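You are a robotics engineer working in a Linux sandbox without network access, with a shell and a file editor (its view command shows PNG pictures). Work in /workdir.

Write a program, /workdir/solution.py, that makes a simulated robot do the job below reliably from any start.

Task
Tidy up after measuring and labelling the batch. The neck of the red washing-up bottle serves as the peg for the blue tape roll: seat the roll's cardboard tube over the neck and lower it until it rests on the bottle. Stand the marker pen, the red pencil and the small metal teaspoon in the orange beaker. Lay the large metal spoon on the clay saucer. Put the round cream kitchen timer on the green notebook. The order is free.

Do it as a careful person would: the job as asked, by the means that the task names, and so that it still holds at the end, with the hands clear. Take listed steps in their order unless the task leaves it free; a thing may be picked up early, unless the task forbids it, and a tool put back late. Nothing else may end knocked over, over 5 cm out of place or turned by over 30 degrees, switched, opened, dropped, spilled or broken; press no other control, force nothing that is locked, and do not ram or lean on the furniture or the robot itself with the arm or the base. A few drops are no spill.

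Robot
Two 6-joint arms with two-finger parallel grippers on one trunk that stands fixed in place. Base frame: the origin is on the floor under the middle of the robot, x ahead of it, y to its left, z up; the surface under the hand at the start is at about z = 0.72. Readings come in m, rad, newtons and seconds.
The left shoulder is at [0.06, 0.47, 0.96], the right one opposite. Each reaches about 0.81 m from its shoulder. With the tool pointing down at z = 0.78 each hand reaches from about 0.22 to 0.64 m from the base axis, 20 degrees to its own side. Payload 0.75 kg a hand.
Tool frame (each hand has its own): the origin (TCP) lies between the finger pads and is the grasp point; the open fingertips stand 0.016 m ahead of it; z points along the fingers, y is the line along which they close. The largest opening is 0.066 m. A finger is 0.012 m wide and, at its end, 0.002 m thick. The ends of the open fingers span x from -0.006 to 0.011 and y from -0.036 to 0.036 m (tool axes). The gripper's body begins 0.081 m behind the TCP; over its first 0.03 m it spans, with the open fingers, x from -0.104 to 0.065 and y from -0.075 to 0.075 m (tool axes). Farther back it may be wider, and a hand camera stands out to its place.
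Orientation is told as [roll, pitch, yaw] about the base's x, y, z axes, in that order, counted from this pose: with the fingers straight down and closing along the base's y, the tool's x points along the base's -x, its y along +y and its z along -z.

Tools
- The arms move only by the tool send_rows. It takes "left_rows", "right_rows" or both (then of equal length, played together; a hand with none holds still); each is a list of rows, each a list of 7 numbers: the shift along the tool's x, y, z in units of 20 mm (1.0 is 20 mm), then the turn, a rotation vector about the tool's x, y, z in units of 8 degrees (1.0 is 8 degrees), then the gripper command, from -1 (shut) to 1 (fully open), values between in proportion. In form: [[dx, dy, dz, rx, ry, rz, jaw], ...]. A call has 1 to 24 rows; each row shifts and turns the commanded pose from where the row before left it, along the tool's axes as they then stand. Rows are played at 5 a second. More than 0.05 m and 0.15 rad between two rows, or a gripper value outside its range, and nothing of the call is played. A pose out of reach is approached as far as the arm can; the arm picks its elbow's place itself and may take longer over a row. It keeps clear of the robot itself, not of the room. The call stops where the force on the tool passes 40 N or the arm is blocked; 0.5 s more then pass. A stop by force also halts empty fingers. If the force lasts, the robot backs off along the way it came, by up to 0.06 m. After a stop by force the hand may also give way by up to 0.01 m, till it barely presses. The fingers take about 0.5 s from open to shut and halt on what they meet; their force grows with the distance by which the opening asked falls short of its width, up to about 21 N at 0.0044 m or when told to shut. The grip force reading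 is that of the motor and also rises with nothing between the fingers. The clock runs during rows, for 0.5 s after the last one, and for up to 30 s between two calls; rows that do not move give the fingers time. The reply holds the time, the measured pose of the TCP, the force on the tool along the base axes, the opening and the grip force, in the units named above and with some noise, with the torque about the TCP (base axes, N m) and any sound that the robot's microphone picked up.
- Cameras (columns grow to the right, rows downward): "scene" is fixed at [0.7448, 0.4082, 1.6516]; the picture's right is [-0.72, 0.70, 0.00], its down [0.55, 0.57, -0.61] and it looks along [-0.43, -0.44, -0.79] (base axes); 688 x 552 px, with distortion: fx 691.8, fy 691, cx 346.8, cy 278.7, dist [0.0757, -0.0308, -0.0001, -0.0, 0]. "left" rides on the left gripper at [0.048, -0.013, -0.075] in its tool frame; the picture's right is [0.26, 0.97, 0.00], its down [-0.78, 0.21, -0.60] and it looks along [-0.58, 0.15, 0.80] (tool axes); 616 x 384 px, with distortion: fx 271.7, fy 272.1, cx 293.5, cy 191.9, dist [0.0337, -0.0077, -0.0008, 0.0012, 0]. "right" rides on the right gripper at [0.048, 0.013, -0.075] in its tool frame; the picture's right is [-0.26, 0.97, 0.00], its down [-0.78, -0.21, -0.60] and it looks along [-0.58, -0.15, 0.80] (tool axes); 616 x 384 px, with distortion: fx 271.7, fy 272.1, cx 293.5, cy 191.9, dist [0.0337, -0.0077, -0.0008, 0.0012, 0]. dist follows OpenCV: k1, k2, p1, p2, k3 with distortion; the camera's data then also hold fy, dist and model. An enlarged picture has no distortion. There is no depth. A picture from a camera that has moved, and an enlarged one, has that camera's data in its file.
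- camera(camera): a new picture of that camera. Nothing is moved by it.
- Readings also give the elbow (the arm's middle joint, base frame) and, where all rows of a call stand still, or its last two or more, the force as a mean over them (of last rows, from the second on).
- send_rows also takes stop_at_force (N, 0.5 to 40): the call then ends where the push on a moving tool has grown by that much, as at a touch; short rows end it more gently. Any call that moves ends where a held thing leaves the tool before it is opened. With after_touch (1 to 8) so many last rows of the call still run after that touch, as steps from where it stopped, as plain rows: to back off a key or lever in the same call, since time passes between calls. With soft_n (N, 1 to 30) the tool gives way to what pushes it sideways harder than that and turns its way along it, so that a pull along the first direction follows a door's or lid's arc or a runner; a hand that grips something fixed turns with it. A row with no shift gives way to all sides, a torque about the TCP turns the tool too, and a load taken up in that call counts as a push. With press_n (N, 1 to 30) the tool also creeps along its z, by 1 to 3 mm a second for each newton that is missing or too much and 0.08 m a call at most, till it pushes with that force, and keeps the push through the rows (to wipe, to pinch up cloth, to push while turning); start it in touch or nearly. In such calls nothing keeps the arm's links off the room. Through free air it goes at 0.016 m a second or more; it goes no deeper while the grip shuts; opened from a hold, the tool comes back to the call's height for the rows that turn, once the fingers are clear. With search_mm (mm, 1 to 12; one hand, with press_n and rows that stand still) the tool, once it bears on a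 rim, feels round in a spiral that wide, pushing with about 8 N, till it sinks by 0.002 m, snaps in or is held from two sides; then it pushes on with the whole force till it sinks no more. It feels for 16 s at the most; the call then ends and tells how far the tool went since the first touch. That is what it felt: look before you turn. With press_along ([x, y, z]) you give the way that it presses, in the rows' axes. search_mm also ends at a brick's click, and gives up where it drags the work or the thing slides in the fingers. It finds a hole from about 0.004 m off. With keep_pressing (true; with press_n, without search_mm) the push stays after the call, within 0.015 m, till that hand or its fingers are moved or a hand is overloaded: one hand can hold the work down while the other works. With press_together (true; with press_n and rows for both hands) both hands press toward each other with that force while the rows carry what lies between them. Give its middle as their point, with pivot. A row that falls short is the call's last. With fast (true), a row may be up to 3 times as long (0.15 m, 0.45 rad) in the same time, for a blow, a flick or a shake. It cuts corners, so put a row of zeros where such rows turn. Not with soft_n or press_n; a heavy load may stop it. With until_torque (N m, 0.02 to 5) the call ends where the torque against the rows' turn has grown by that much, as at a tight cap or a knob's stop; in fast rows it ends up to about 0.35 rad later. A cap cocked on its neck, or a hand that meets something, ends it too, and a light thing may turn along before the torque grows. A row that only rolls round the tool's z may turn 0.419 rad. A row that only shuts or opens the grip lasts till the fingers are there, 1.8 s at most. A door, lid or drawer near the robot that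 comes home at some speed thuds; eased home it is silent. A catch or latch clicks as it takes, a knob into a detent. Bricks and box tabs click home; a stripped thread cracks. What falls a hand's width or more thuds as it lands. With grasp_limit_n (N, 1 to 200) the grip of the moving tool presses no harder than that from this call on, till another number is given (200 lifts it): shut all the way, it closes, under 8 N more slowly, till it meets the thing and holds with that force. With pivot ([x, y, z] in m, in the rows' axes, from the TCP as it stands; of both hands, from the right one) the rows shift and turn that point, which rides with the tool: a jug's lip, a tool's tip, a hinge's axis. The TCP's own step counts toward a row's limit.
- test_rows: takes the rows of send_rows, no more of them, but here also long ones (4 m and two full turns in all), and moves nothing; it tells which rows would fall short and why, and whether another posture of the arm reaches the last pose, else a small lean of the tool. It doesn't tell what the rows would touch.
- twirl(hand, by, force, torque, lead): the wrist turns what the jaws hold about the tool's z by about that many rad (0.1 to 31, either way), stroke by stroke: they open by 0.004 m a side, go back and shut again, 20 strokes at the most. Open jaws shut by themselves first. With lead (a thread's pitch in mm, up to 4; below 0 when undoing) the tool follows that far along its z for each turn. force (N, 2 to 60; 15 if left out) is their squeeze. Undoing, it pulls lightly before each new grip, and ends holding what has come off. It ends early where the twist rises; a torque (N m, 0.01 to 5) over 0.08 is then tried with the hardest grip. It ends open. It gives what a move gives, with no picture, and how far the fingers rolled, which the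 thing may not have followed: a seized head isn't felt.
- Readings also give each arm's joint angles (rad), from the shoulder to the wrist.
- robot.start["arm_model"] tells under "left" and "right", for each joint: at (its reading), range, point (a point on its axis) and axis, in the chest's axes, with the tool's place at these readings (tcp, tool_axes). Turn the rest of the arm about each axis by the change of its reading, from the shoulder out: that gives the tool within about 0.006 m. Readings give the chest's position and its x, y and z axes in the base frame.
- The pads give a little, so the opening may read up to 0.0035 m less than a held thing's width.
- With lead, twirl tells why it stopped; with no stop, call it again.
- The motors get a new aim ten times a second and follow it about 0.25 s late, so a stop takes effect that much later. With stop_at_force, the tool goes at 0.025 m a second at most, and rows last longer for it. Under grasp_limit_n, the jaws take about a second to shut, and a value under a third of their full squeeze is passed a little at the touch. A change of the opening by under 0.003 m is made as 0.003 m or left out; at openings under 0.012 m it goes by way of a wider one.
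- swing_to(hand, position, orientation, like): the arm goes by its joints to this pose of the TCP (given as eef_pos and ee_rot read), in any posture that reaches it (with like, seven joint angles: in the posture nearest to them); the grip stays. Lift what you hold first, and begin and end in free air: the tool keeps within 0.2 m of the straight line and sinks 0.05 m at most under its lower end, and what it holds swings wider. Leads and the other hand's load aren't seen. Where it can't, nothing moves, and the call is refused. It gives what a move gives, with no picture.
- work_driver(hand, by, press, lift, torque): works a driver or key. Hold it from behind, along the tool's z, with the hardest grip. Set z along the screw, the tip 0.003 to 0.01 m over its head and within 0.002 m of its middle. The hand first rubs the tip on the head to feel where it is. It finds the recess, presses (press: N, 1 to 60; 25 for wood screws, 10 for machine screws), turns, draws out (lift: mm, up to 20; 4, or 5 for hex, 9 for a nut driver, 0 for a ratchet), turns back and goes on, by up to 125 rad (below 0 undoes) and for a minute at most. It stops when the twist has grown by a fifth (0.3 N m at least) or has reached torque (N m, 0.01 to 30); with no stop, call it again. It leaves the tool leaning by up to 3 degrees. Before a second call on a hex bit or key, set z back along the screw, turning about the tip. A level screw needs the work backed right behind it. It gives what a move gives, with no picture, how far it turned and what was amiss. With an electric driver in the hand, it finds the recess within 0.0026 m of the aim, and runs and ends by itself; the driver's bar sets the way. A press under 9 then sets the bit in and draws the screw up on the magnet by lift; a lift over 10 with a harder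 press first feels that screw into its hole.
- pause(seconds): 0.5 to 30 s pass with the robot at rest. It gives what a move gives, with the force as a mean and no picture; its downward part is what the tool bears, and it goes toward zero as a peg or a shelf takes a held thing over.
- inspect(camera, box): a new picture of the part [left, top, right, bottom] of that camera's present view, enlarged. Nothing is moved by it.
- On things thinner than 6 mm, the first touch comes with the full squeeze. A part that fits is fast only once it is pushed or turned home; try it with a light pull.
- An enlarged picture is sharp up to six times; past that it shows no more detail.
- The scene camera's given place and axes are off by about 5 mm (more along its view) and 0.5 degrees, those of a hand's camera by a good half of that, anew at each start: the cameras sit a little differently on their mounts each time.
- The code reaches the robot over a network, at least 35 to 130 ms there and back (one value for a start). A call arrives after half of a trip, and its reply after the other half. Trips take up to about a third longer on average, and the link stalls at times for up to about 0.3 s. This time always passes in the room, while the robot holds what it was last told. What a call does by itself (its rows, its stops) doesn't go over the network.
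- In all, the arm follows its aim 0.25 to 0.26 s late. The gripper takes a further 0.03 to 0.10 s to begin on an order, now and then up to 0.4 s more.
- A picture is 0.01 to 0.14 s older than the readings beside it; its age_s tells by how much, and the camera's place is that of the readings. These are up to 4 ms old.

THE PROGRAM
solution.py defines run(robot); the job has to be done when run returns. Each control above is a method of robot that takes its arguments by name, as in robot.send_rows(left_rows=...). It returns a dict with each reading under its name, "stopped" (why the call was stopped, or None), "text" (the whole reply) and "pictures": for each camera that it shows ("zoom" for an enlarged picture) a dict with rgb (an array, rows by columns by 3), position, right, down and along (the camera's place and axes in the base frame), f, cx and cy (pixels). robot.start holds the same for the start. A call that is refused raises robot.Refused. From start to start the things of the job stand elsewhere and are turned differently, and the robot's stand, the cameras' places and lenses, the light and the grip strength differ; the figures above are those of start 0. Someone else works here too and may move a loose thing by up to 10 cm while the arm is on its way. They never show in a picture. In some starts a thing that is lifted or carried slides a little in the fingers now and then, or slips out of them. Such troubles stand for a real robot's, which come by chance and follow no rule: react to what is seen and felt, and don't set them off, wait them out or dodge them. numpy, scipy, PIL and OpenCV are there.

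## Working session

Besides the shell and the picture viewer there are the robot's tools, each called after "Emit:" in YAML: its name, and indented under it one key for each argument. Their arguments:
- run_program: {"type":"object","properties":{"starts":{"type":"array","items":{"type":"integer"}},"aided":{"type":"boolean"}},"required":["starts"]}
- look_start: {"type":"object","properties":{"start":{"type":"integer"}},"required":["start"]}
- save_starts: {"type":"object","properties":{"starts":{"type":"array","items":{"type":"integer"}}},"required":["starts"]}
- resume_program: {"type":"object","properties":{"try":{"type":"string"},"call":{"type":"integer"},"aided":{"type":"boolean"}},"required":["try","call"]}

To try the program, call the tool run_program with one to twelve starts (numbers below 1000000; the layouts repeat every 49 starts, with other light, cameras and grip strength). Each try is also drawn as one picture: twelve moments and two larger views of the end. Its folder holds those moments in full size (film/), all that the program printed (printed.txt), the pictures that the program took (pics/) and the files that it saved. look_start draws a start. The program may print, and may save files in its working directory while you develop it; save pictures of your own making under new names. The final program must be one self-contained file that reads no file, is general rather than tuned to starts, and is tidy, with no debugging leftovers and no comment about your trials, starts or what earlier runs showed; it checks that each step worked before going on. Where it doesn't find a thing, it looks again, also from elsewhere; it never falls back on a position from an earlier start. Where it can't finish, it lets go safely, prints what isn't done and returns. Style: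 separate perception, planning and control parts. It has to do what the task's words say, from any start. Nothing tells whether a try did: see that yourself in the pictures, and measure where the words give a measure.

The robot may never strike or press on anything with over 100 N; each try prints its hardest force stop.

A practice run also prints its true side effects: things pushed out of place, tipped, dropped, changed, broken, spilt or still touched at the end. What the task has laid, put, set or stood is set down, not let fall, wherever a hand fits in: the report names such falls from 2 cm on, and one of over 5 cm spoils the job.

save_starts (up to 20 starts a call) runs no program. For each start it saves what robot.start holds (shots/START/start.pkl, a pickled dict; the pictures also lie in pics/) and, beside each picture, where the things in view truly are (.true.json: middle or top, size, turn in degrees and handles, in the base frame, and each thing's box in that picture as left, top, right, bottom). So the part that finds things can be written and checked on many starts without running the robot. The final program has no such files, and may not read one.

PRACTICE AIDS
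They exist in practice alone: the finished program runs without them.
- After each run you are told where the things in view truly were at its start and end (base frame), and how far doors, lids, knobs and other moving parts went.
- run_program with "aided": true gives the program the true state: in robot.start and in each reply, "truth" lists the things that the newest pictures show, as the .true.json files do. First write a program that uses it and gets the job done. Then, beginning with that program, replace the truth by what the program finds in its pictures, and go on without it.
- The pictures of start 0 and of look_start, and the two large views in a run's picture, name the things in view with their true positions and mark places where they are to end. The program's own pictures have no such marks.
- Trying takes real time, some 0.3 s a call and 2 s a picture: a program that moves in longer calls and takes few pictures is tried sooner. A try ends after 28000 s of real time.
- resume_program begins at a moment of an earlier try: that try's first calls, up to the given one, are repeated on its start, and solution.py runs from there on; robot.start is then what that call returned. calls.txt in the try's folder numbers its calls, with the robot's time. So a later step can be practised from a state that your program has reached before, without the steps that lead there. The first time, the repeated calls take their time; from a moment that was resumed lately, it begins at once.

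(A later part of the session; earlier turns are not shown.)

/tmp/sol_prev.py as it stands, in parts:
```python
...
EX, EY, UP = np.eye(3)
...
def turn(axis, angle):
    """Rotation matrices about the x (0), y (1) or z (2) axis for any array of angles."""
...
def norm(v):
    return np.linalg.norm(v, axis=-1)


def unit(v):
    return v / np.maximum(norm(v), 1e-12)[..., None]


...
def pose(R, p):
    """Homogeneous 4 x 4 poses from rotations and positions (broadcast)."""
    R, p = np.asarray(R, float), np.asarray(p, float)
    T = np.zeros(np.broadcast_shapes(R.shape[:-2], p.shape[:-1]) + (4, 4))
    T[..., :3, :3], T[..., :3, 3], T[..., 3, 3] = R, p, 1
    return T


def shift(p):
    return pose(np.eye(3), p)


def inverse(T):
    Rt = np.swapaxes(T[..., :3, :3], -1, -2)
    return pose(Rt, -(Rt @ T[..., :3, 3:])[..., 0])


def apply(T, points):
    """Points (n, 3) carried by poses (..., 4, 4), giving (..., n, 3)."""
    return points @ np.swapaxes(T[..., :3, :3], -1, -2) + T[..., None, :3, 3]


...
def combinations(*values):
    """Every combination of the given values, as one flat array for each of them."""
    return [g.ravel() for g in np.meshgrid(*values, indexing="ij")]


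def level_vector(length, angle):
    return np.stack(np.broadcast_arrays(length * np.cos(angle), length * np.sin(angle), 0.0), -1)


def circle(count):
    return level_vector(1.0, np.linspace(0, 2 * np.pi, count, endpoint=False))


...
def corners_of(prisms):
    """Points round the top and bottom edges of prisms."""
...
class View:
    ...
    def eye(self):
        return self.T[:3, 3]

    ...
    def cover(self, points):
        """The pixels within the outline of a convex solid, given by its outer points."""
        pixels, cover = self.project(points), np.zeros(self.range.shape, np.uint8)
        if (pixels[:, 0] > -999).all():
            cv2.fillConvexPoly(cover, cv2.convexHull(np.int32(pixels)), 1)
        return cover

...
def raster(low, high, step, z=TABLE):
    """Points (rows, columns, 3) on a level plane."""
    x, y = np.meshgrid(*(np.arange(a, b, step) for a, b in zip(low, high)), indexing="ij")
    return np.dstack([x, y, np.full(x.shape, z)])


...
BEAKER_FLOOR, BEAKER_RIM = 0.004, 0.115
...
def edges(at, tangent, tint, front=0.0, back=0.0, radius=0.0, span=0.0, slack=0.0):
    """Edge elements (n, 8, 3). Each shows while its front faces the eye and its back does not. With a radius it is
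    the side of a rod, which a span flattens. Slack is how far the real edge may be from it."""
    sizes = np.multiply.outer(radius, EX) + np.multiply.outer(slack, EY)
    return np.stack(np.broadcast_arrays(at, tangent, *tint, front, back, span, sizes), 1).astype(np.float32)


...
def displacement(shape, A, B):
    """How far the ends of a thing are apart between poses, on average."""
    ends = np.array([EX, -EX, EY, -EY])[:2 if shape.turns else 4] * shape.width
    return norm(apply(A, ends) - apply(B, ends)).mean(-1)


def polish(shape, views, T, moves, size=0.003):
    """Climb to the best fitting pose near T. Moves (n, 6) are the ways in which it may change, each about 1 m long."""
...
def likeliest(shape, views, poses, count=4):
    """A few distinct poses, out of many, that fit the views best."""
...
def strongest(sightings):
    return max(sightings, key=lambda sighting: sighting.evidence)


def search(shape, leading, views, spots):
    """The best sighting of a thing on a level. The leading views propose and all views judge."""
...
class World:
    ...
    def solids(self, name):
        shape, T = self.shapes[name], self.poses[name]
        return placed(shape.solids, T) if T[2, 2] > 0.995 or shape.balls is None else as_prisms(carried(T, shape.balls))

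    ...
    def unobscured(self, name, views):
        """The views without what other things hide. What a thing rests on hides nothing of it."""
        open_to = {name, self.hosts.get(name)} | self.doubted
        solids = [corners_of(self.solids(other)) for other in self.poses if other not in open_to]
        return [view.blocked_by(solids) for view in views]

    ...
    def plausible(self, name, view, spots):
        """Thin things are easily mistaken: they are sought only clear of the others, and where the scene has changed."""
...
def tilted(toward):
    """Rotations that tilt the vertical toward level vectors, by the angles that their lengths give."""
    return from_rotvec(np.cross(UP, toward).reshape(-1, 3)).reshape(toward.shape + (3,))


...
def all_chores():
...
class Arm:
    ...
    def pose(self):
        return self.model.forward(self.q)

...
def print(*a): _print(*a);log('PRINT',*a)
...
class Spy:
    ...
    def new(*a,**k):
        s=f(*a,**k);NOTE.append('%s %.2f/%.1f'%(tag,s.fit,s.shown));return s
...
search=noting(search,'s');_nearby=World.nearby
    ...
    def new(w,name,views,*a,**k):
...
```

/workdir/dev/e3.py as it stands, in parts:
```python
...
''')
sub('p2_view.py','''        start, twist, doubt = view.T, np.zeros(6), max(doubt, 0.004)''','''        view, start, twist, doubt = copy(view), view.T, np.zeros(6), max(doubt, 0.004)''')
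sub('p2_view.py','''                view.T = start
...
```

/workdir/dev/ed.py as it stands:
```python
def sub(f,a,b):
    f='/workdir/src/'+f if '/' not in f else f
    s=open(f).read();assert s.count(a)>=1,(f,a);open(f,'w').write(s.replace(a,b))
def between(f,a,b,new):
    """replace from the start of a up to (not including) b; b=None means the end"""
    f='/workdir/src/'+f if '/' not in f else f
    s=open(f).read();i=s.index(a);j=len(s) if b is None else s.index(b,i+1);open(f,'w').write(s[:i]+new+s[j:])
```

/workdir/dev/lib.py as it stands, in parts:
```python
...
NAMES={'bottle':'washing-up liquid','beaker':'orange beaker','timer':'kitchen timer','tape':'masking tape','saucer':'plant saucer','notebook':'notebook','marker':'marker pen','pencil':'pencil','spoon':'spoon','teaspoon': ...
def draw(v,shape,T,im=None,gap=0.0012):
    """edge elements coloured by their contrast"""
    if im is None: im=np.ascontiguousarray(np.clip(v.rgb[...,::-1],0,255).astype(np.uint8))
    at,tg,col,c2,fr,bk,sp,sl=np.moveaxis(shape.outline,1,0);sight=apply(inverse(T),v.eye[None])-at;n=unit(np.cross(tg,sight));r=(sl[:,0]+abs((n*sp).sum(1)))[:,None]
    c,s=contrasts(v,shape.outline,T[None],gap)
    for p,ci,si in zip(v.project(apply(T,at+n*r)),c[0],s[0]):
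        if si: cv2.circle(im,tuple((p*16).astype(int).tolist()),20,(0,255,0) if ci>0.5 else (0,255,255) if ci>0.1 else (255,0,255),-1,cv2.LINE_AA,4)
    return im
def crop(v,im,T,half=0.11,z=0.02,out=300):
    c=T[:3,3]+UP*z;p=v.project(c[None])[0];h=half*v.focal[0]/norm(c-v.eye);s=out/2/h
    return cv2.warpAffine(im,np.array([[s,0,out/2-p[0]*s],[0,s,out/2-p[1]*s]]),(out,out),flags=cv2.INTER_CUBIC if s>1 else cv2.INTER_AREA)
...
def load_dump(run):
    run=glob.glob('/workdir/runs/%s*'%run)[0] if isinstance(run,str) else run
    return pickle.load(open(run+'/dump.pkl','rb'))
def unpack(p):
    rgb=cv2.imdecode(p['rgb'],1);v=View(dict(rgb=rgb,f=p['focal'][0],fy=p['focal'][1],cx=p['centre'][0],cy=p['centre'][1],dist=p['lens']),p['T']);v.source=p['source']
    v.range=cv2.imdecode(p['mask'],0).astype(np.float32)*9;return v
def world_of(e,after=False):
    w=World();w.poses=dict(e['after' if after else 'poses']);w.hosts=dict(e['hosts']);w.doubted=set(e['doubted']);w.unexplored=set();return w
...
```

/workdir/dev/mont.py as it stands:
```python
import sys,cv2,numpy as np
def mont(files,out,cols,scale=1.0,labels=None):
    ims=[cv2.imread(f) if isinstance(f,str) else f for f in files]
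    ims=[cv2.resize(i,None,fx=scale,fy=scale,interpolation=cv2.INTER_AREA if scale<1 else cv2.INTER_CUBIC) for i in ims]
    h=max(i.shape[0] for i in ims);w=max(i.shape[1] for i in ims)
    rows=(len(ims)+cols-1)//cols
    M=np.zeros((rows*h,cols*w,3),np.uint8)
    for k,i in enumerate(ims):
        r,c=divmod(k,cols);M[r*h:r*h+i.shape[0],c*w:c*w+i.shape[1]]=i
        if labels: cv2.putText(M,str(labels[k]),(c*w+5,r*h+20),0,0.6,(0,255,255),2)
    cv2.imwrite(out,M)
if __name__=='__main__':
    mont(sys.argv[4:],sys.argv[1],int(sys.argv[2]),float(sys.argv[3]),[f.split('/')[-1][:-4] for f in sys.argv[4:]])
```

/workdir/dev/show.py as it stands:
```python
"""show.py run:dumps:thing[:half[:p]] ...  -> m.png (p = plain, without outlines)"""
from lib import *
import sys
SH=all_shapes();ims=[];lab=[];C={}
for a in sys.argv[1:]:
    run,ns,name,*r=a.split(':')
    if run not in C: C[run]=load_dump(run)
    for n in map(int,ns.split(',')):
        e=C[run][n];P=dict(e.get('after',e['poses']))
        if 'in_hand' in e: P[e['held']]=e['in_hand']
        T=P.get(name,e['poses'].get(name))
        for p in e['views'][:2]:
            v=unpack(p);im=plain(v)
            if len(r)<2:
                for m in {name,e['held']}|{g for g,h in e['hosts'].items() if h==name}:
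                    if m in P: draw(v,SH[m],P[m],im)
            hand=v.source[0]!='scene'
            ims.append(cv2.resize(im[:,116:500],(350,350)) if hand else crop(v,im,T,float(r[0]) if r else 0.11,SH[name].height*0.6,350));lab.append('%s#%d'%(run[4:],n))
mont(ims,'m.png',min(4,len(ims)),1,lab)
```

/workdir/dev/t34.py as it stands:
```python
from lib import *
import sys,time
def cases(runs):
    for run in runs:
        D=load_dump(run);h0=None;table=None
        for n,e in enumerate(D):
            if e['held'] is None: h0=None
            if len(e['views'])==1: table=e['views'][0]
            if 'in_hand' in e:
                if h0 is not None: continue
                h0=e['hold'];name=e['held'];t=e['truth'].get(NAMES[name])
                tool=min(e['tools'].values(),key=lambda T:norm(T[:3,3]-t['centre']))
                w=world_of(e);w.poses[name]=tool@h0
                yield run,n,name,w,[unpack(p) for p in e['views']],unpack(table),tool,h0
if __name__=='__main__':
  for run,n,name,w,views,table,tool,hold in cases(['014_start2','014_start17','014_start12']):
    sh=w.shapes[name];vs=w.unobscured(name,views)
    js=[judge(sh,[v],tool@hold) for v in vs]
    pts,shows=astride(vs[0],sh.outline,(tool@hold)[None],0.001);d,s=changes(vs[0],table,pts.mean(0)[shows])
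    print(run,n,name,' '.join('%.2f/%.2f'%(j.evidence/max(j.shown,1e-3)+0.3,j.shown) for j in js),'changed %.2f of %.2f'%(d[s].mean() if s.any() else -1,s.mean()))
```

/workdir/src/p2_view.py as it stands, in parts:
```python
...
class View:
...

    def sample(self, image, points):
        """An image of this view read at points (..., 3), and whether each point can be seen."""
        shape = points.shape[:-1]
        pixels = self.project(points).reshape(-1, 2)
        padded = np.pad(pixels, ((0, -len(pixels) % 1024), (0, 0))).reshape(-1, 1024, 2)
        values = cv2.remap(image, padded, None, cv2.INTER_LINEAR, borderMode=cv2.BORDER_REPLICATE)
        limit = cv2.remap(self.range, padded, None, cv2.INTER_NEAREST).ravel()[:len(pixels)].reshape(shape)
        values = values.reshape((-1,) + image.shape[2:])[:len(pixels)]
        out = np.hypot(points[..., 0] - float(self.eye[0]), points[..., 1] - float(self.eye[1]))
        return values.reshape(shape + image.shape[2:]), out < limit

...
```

```bash
cd /workdir/dev && python - <<'E'
from ed import *
sub('p2_view.py','''    def sample(self, image, points):''','''    def since(self, earlier):
        """This scene view less an earlier one, so that only what has changed has edges."""
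        view, scale, size = copy(self), self.focal / earlier.focal, tuple(self.size)
        warp = np.c_[np.diag(scale), self.centre - earlier.centre * scale]
        view.tones = self.tones - cv2.warpAffine(earlier.tones, warp, size)
        view.range = self.range * (cv2.warpAffine(earlier.range, warp, size, flags=cv2.INTER_NEAREST) > 0)
        return view

    def sample(self, image, points):''')
E
cat > t35.py <<'E'
from t34 import *
def both(shape, views, tool, hold):
    pads = shift([0.0025, 0, 0.012])
    swing, across, along = combinations(np.arange(-0.9, 0.9, 0.03), np.arange(-0.009, 0.01, 0.003), np.arange(-0.03, 0.031, 0.003))
    lengthwise = unit(hold[:3, 0] * [1, 0, 1]) if shape.turns else EX
    slides = np.outer(along, lengthwise) + np.outer(across, np.cross(EY, lengthwise))
    poses = tool @ pads @ pose(turn(1, swing), np.zeros(3)) @ shift(slides) @ inverse(pads) @ hold
    axes, centre = hold[:3, :3], (inverse(hold) @ pads)[:3, 3]
    moves = np.vstack([np.c_[np.zeros((3, 3)), axes * [[1], [0.5], [1]]], np.r_[axes[1], np.cross(centre, axes[1])] / (2 * shape.width)])
    kept = polish(shape, views, tool @ hold, moves,0.0015)
    other = strongest(polish(shape, views, T, moves) for T in likeliest(shape, views, poses, 3))
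    return kept,other
ims=[];lab=[]
for run,n,name,w,views,table,tool,hold in cases(['014_start2','014_start17','014_start12']):
    sh=w.shapes[name];vs=w.unobscured(name,[views[0].since(table),views[1]])
    v=vs[0];im=np.clip(128+100*(v.tones-np.median(v.tones,(0,1)))[...,::-1],0,255).astype(np.uint8);im[v.range==0]//=3
    ims.append(crop(v,draw(v,sh,tool@hold,np.ascontiguousarray(im)),tool@hold,0.11,0,260));lab.append(str(n))
    out=[]
    for sw in (0,0.35):
        pads = shift([0.0025, 0, 0.012]);h=pads@pose(turn(1,sw),np.zeros(3))@inverse(pads)@hold
        k,o=both(sh,vs,tool,h)
        out.append('kept %.2f e%.2f d%2.0f other %.2f e%.2f d%2.0f'%(k.fit,k.evidence,1000*displacement(sh,k.T,tool@hold),o.fit,o.evidence,1000*displacement(sh,o.T,tool@hold)))
    print(run[4:],n,name[:5],' | '.join(out))
mont(ims,'m.png',6,1,lab)
E
python t35.py
```

```text
start2 4 timer kept 0.41 e0.09 d 5 other 0.47 e0.10 d20 | kept 0.35 e0.04 d 9 other 0.51 e0.18 d15
start2 9 tape kept 0.83 e0.49 d 4 other 0.83 e0.49 d 4 | kept 0.41 e0.07 d12 other 0.83 e0.49 d 4
start2 15 spoon kept 0.86 e0.23 d 6 other 0.65 e0.38 d64 | kept 0.82 e0.22 d33 other 0.67 e0.39 d65
start2 27 marke kept 0.27 e-0.01 d 3 other 0.32 e0.02 d72 | kept 0.18 e-0.07 d22 other 0.33 e0.01 d16
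start2 37 penci kept 0.76 e0.22 d 2 other 0.78 e0.22 d 2 | kept 0.24 e-0.03 d28 other 0.78 e0.22 d 1
start17 4 timer kept 0.35 e0.05 d 1 other 0.60 e0.26 d 8 | kept 0.48 e0.16 d10 other 0.57 e0.22 d 8
start17 13 tape kept 0.92 e0.31 d 2 other 0.92 e0.31 d 2 | kept 0.54 e0.10 d13 other 0.92 e0.30 d 4
start17 18 spoon kept 0.91 e0.47 d 8 other 0.91 e0.47 d 8 | kept 0.75 e0.24 d32 other 0.92 e0.48 d 8
start17 31 teasp kept 0.93 e0.77 d 5 other 0.93 e0.77 d 5 | kept 0.52 e0.23 d24 other 0.91 e0.73 d 6
start17 44 marke kept 0.80 e0.27 d 3 other 0.78 e0.26 d 3 | kept 0.29 e-0.01 d24 other 0.71 e0.25 d 8
start17 53 penci kept 0.44 e0.08 d 3 other 0.50 e0.10 d 6 | kept 0.22 e-0.08 d31 other 0.50 e0.10 d 6
start17 65 teasp kept 0.63 e0.27 d 1 other 0.56 e0.28 d17 | kept 0.45 e0.16 d22 other 0.62 e0.29 d13
start12 4 timer kept 0.24 e-0.04 d 1 other 0.51 e0.15 d10 | kept 0.38 e0.06 d10 other 0.47 e0.12 d 7
start12 15 tape kept 0.92 e0.44 d 1 other 0.92 e0.44 d 1 | kept 0.60 e0.14 d13 other 0.91 e0.44 d 2
start12 28 spoon kept 0.87 e0.22 d 5 other 0.81 e0.30 d71 | kept 0.73 e0.15 d31 other 0.83 e0.27 d70
start12 39 teasp kept 0.81 e0.45 d 3 other 0.68 e0.42 d55 | kept 0.49 e0.21 d23 other 0.76 e0.44 d 4
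start12 44 marke kept 0.82 e0.26 d 1 other 0.82 e0.26 d 1 | kept 0.38 e0.05 d24 other 0.82 e0.26 d 1
start12 53 penci kept 0.65 e0.21 d 3 other 0.64 e0.21 d10 | kept 0.26 e-0.04 d29 other 0.64 e0.21 d 9
```

View /workdir/dev/m.png

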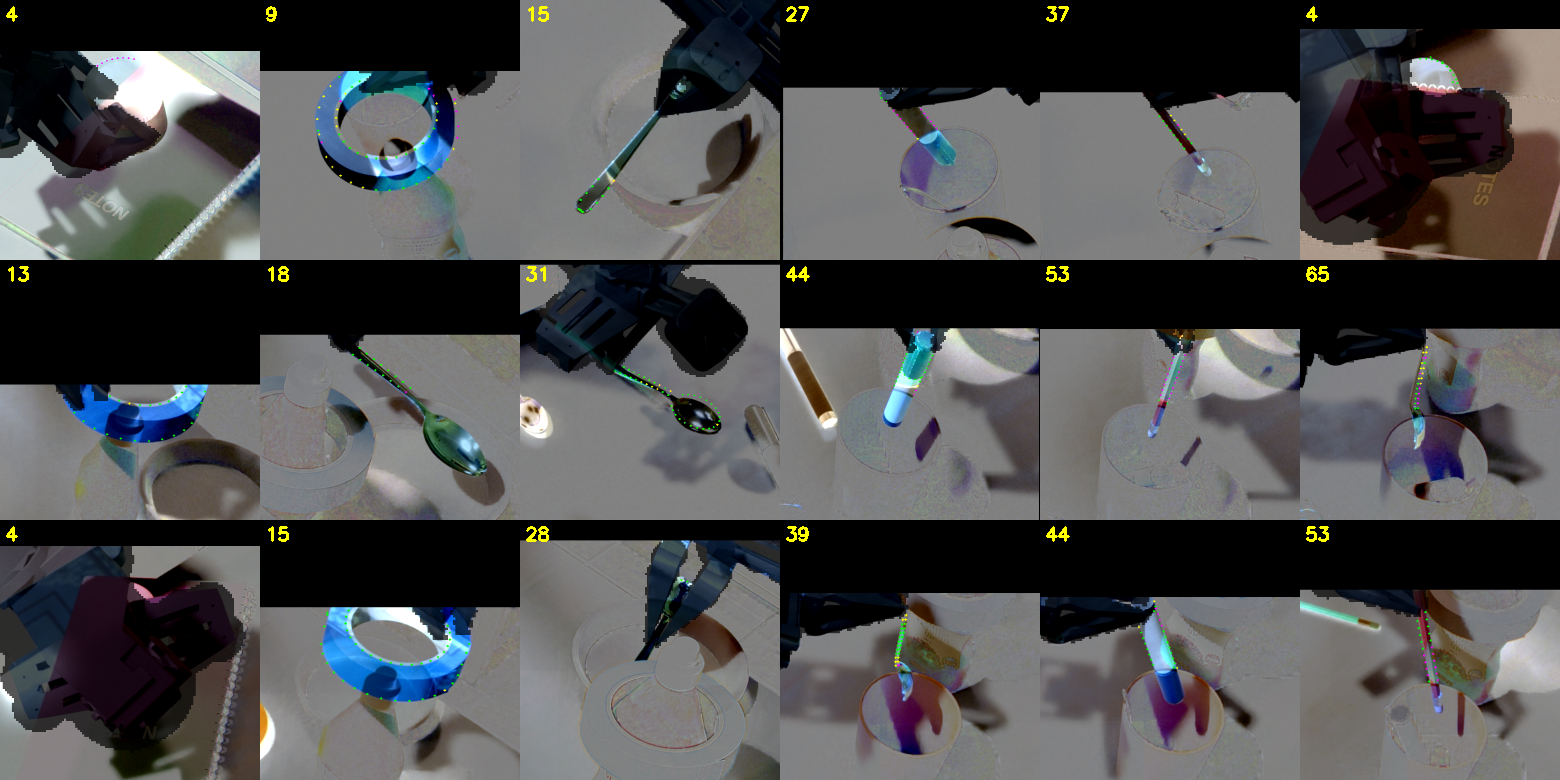

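```bash
cd /workdir/dev && sed -i "s/sh=w.shapes\[name\];vs=/sh=w.shapes[name];w.hosts[name]={'timer':'notebook','tape':'bottle','spoon':'saucer'}.get(name,'beaker');vs=/" t35.py && python t35.py | grep -E "mark|penc|teas"; python show.py 014_start2:25,26,27,28:marker:0.09
```

```text
start2 27 marke kept 0.34 e0.03 d 2 other 0.30 e0.00 d27 | kept 0.15 e-0.12 d23 other 0.34 e0.03 d 6
start2 37 penci kept 0.69 e0.32 d 2 other 0.70 e0.32 d 2 | kept 0.21 e-0.06 d28 other 0.69 e0.31 d 1
start17 31 teasp kept 0.93 e0.77 d 5 other 0.93 e0.77 d 5 | kept 0.52 e0.23 d24 other 0.91 e0.73 d 6
start17 44 marke kept 0.78 e0.39 d 1 other 0.79 e0.39 d 1 | kept 0.29 e-0.01 d24 other 0.79 e0.39 d 1
start17 53 penci kept 0.43 e0.11 d 3 other 0.49 e0.16 d 9 | kept 0.22 e-0.08 d31 other 0.44 e0.13 d 5
start17 65 teasp kept 0.63 e0.27 d 1 other 0.57 e0.30 d25 | kept 0.41 e0.14 d24 other 0.56 e0.30 d25
start12 39 teasp kept 0.81 e0.45 d 3 other 0.68 e0.42 d55 | kept 0.47 e0.21 d24 other 0.81 e0.45 d 3
start12 44 marke kept 0.78 e0.35 d 1 other 0.79 e0.36 d 1 | kept 0.36 e0.04 d24 other 0.78 e0.35 d 2
start12 53 penci kept 0.56 e0.23 d 2 other 0.55 e0.23 d 2 | kept 0.26 e-0.04 d29 other 0.56 e0.23 d 2
```

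View /workdir/dev/m.png

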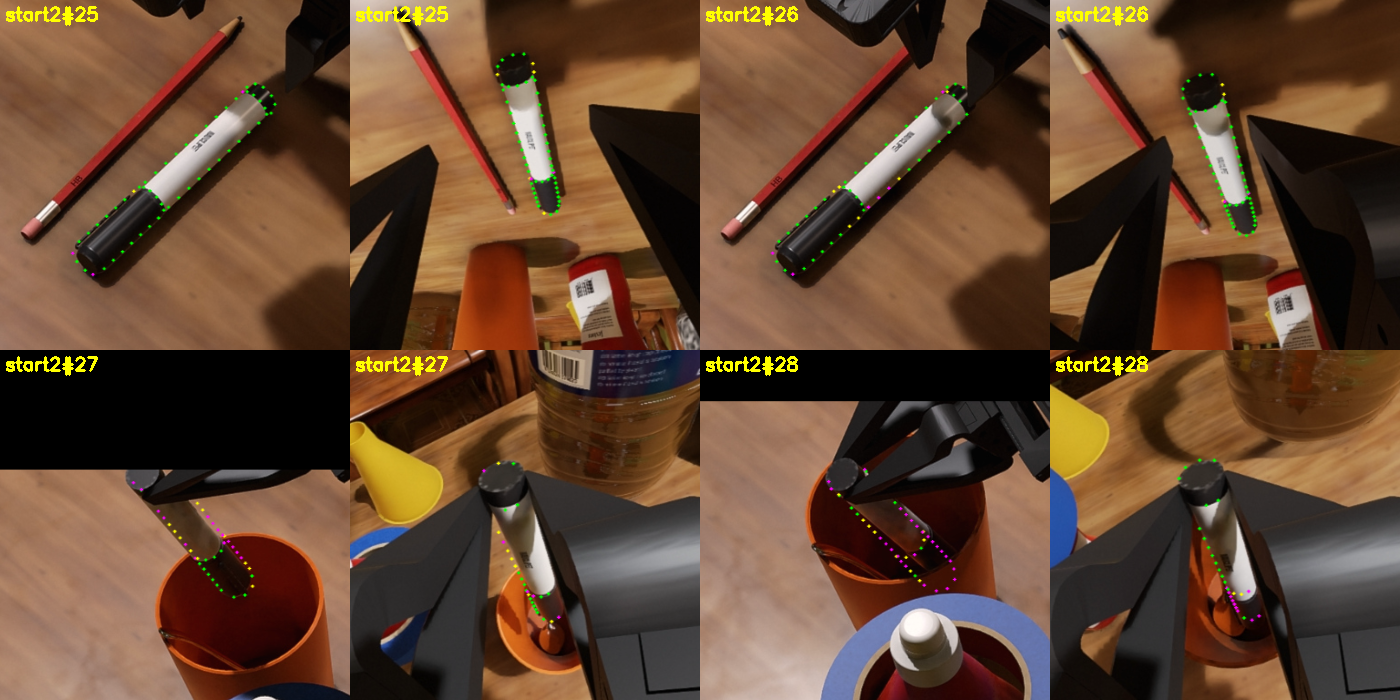

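```bash
cd /workdir/dev && cat > t36.py <<'E'
from lib import *
import sys,time
CH={c.thing:c for c in all_chores()}
def leanings(c,sign):
    ring,foot,cross,roll=combinations([0.4,1],np.arange(8)*np.pi/4,np.arange(0,2*np.pi,0.1),np.arange(4)*np.pi/2)
    feet=level_vector(ring*(0.033-c.foot_radius*0.6),foot)+UP*BEAKER_FLOOR
    tilt=(level_vector(0.0415-c.radius,cross)-feet*[1,1,0])/(BEAKER_RIM-BEAKER_FLOOR)
    tilt=unit(tilt)*np.arctan(norm(tilt))[:,None]
    axes=tilted(tilt)@turn(2,roll)@turn(1,-sign*np.pi/2)
    return pose(axes,feet)@shift(sign*EX*c.half_length-UP*c.radius)
def anyway(shape):
    return shape
ims=[];lab=[]
for run in ['014_start2','014_start17','014_start12','013_start2','013_start3','013_start5']:
    D=load_dump(run);tables=[n for n,e in enumerate(D) if len(e['views'])==1]
    for a,b in zip(tables,tables[1:]):
        e=D[b];new=[k for k in e['hosts'] if e['hosts'][k]=='beaker' and k not in D[a]['hosts']]
        if not new: continue
        w=world_of(e,True);w.doubted=set()
        v=unpack(e['views'][0]).since(unpack(D[a]['views'][0]));B=w.poses['beaker']
        v.range[v.cover(corners_of(w.solids('beaker')))>v.cover(apply(B,circle(24)*0.0415+UP*BEAKER_RIM))]=0
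        out=[]
        for name in ('teaspoon','marker','pencil'):
            sh=w.shapes[name];sign=np.sign(e['poses'][name][2,0]) if name in new else -1
            t0=time.time()
            moves=np.vstack([np.c_[np.zeros((3,3)),np.eye(3)],np.c_[np.eye(3)[1:]/sh.width,np.zeros((2,3))]])
            s=strongest(polish(sh,[v],T,moves) for T in likeliest(sh,[v],B@leanings(CH[name],sign)))
            t=e.get('truth',{}).get(NAMES[name])
            err=norm(apply(s.T,UP[None]*sh.height/2)[0]-t['centre'])*1000 if t and name in new else -1
            out.append('%s%s %.2f/%.2f%s'%('*' if name in new else '',name[:3],s.fit,s.shown,' err %.0f'%err if err>=0 else ''))
            if name in new:
                im=np.clip(128+100*(v.tones-np.median(v.tones,(0,1)))[...,::-1],0,255).astype(np.uint8);im[v.range==0]//=3
                ims.append(crop(v,draw(v,sh,s.T,np.ascontiguousarray(im)),B,0.075,0.12,260));lab.append(run[1:3]+run[9:]+name[:3])
        print(run,b,*out)
mont(ims,'m.png',6,1,lab)
E
python t36.py
```

```text
014_start2 29 tea 0.94/0.62 *mar 0.64/0.35 err 7 pen 0.79/0.37
014_start2 39 tea 0.84/0.54 mar 0.39/0.20 *pen 0.68/0.58 err 21
014_start17 46 tea 0.86/0.69 *mar 0.70/0.51 err 7 pen 0.78/0.77
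014_start17 56 tea 0.89/0.70 mar 0.68/0.47 *pen 0.47/0.35 err 35
014_start17 69 *tea 0.98/0.70 err 84 mar 0.73/0.32 pen 0.48/0.11
014_start12 41 *tea 0.67/0.64 err 30 mar 0.51/0.25 pen 0.53/0.62
014_start12 46 tea 0.87/0.65 *mar 0.78/0.34 err 9 pen 0.72/0.29
014_start12 55 tea 0.68/0.52 mar 0.31/0.16 *pen 0.50/0.80 err 24
013_start2 18 *tea 0.69/0.45 err 12 mar 0.58/0.46 pen 0.63/0.63
013_start2 26 tea 0.67/0.60 mar 0.62/0.27 *pen 0.82/0.62 err 29
013_start2 37 tea 0.87/0.61 *mar 0.44/0.24 err 29 pen 0.60/0.63
013_start3 24 *tea 0.68/0.20 err 11 mar 0.30/0.09 pen 0.36/0.19
013_start3 29 tea 0.79/0.30 *mar 0.65/0.19 err 7 pen 0.48/0.22
013_start3 34 tea 0.78/0.50 mar 0.61/0.18 *pen 0.45/0.23 err 38
013_start5 23 *tea 0.72/0.43 err 5 mar 0.29/0.20 pen 0.50/0.64
013_start5 28 tea 0.97/0.68 *mar 0.69/0.29 err 15 pen 0.84/0.37
013_start5 33 tea 0.89/0.68 mar 0.38/0.25 *pen 0.78/0.42 err 30
```

View /workdir/dev/m.png

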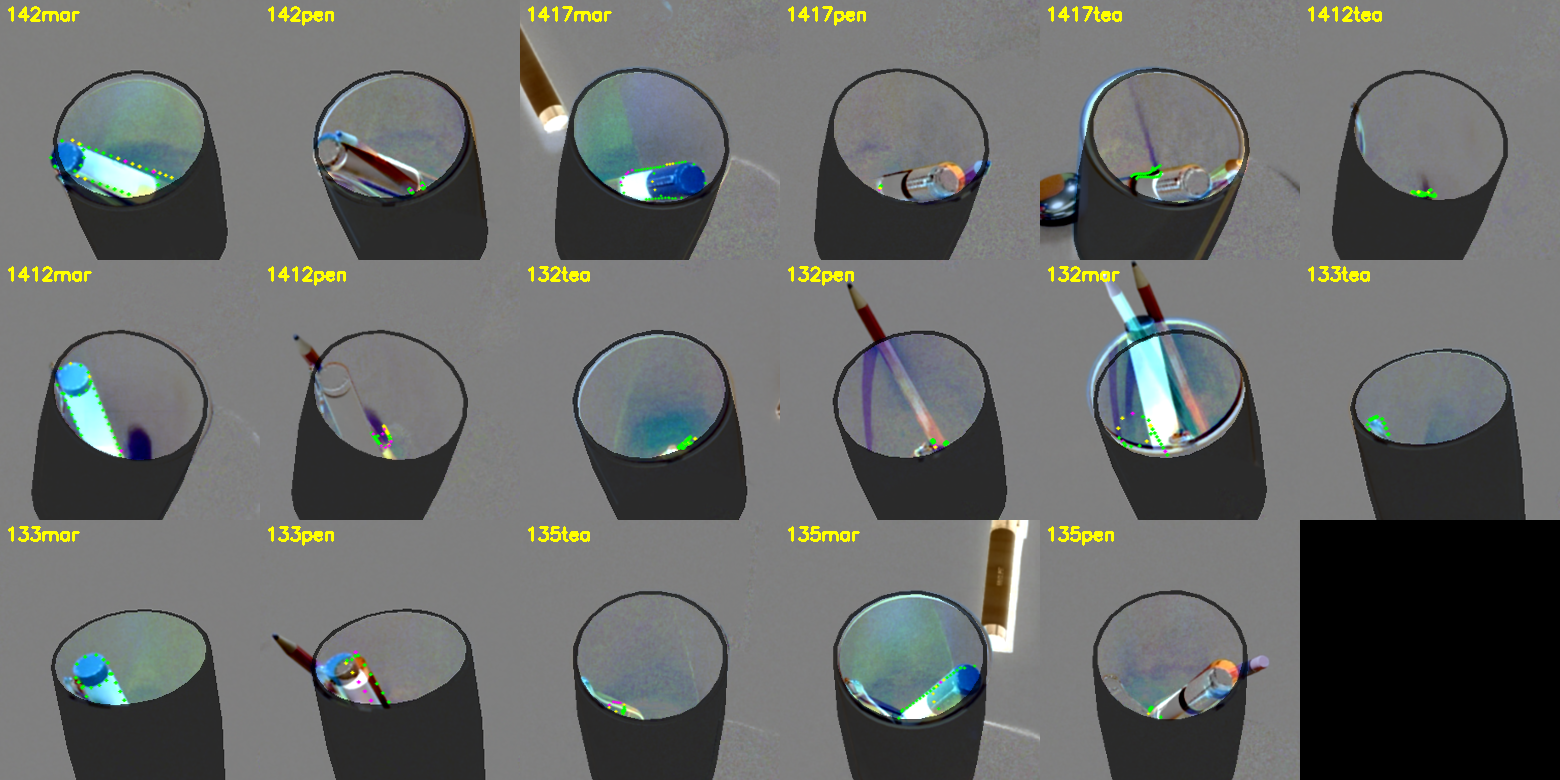

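```bash
cd /workdir/dev && cat > t37.py <<'E'
from lib import *
import sys,time
ims=[];lab=[]
for run in ['014_start2','014_start17','014_start12','013_start2','013_start3','013_start5']:
    D=load_dump(run);tables=[n for n,e in enumerate(D) if len(e['views'])==1]
    for a,b in zip(tables,tables[1:]):
        e=D[b];new=[k for k in e['hosts'] if e['hosts'][k]=='beaker' and k not in D[a]['hosts']]
        if run=='014_start2' and 'teaspoon' not in e['hosts'] and 'spoon' in D[a]['hosts'] and b<24: new=['teaspoon']
        if not new: continue
        w=world_of(e,True);w.doubted=set();name=new[0];sh=w.shapes[name]
        now,then=unpack(e['views'][0]),unpack(D[a]['views'][0]);w.last_seen[name]=then
        out=[]
        for v in (now,now.since(then)):
            vs=w.unobscured(name,[v]);spots=w.plausible(name,w.unobscured(name,[now])[0],raster(*sh.region,0.004).reshape(-1,3))
            s=search(sh,vs,vs,spots);out.append('%.2f/%.2f at %s'%(s.fit,s.shown,(s.T[:2,3]*1000).round()))
            if s.fit>0.55: ims.append(crop(vs[0],draw(vs[0],sh,s.T),s.T,0.1,0,260));lab.append(run[1:3]+run[9:]+name[:3]+str(len(out)))
        print(run,b,name,len(spots),*out,'was',(D[a]['after'][name][:2,3]*1000).round())
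mont(ims,'m.png',6,1,lab)
E
python t37.py
```

```text
014_start2 20 teaspoon 5422 0.64/0.63 at [729. 225.] 0.47/0.90 at [353. -95.] was [357. -97.]
014_start2 23 teaspoon 5056 0.57/0.71 at [732. 219.] 0.33/0.16 at [486. 330.] was [732. 219.]
014_start2 29 marker 5454 0.39/0.30 at [ 526. -101.] 0.36/0.56 at [344.  17.] was [330.  11.]
014_start2 39 pencil 5889 0.38/0.05 at [714. 328.] 0.36/0.73 at [320. -21.] was [317. -29.]
014_start17 46 marker 12630 0.48/0.46 at [609.  51.] 0.43/0.47 at [615.  65.] was [494.  75.]
014_start17 56 pencil 13191 0.40/0.35 at [578. 377.] 0.39/0.80 at [311.   3.] was [306.  -7.]
014_start17 69 teaspoon 12418 0.62/0.79 at [632. 435.] 0.74/0.76 at [591.  45.] was [422. -43.]
014_start12 41 teaspoon 8464 0.59/0.77 at [647. 105.] 0.68/0.28 at [ 533. -133.] was [471. -86.]
014_start12 46 marker 9374 0.36/0.11 at [603.  31.] 0.32/0.56 at [252.   9.] was [243.  19.]
014_start12 55 pencil 9787 0.46/0.09 at [581.  72.] 0.46/0.09 at [581.  72.] was [380. 143.]
013_start2 18 teaspoon 5058 0.64/0.63 at [729. 225.] 0.47/0.90 at [353. -95.] was [357. -97.]
013_start2 26 pencil 6143 0.49/0.58 at [ 458. -147.] 0.50/0.41 at [ 469. -115.] was [317. -30.]
013_start2 37 marker 5744 0.48/0.34 at [ 467. -140.] 0.47/0.25 at [522. -91.] was [333.  39.]
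013_start3 24 teaspoon 5182 0.65/0.76 at [654. 321.] 0.57/0.86 at [ 377. -200.] was [ 377. -200.]
013_start3 29 marker 5863 0.49/0.15 at [707. 337.] 0.29/0.55 at [ 609. -247.] was [357.   3.]
013_start3 34 pencil 6470 0.41/0.43 at [ 628. -197.] 0.54/0.24 at [ 616. -171.] was [340. -92.]
013_start5 23 teaspoon 7780 0.58/0.65 at [554.  44.] 0.49/0.94 at [ 345. -101.] was [335. -96.]
013_start5 28 marker 8497 0.41/0.13 at [639. 113.] 0.30/0.58 at [466.   9.] was [422.  23.]
013_start5 33 pencil 8922 0.38/0.08 at [587.  90.] 0.38/0.75 at [268. -33.] was [258. -36.]
```

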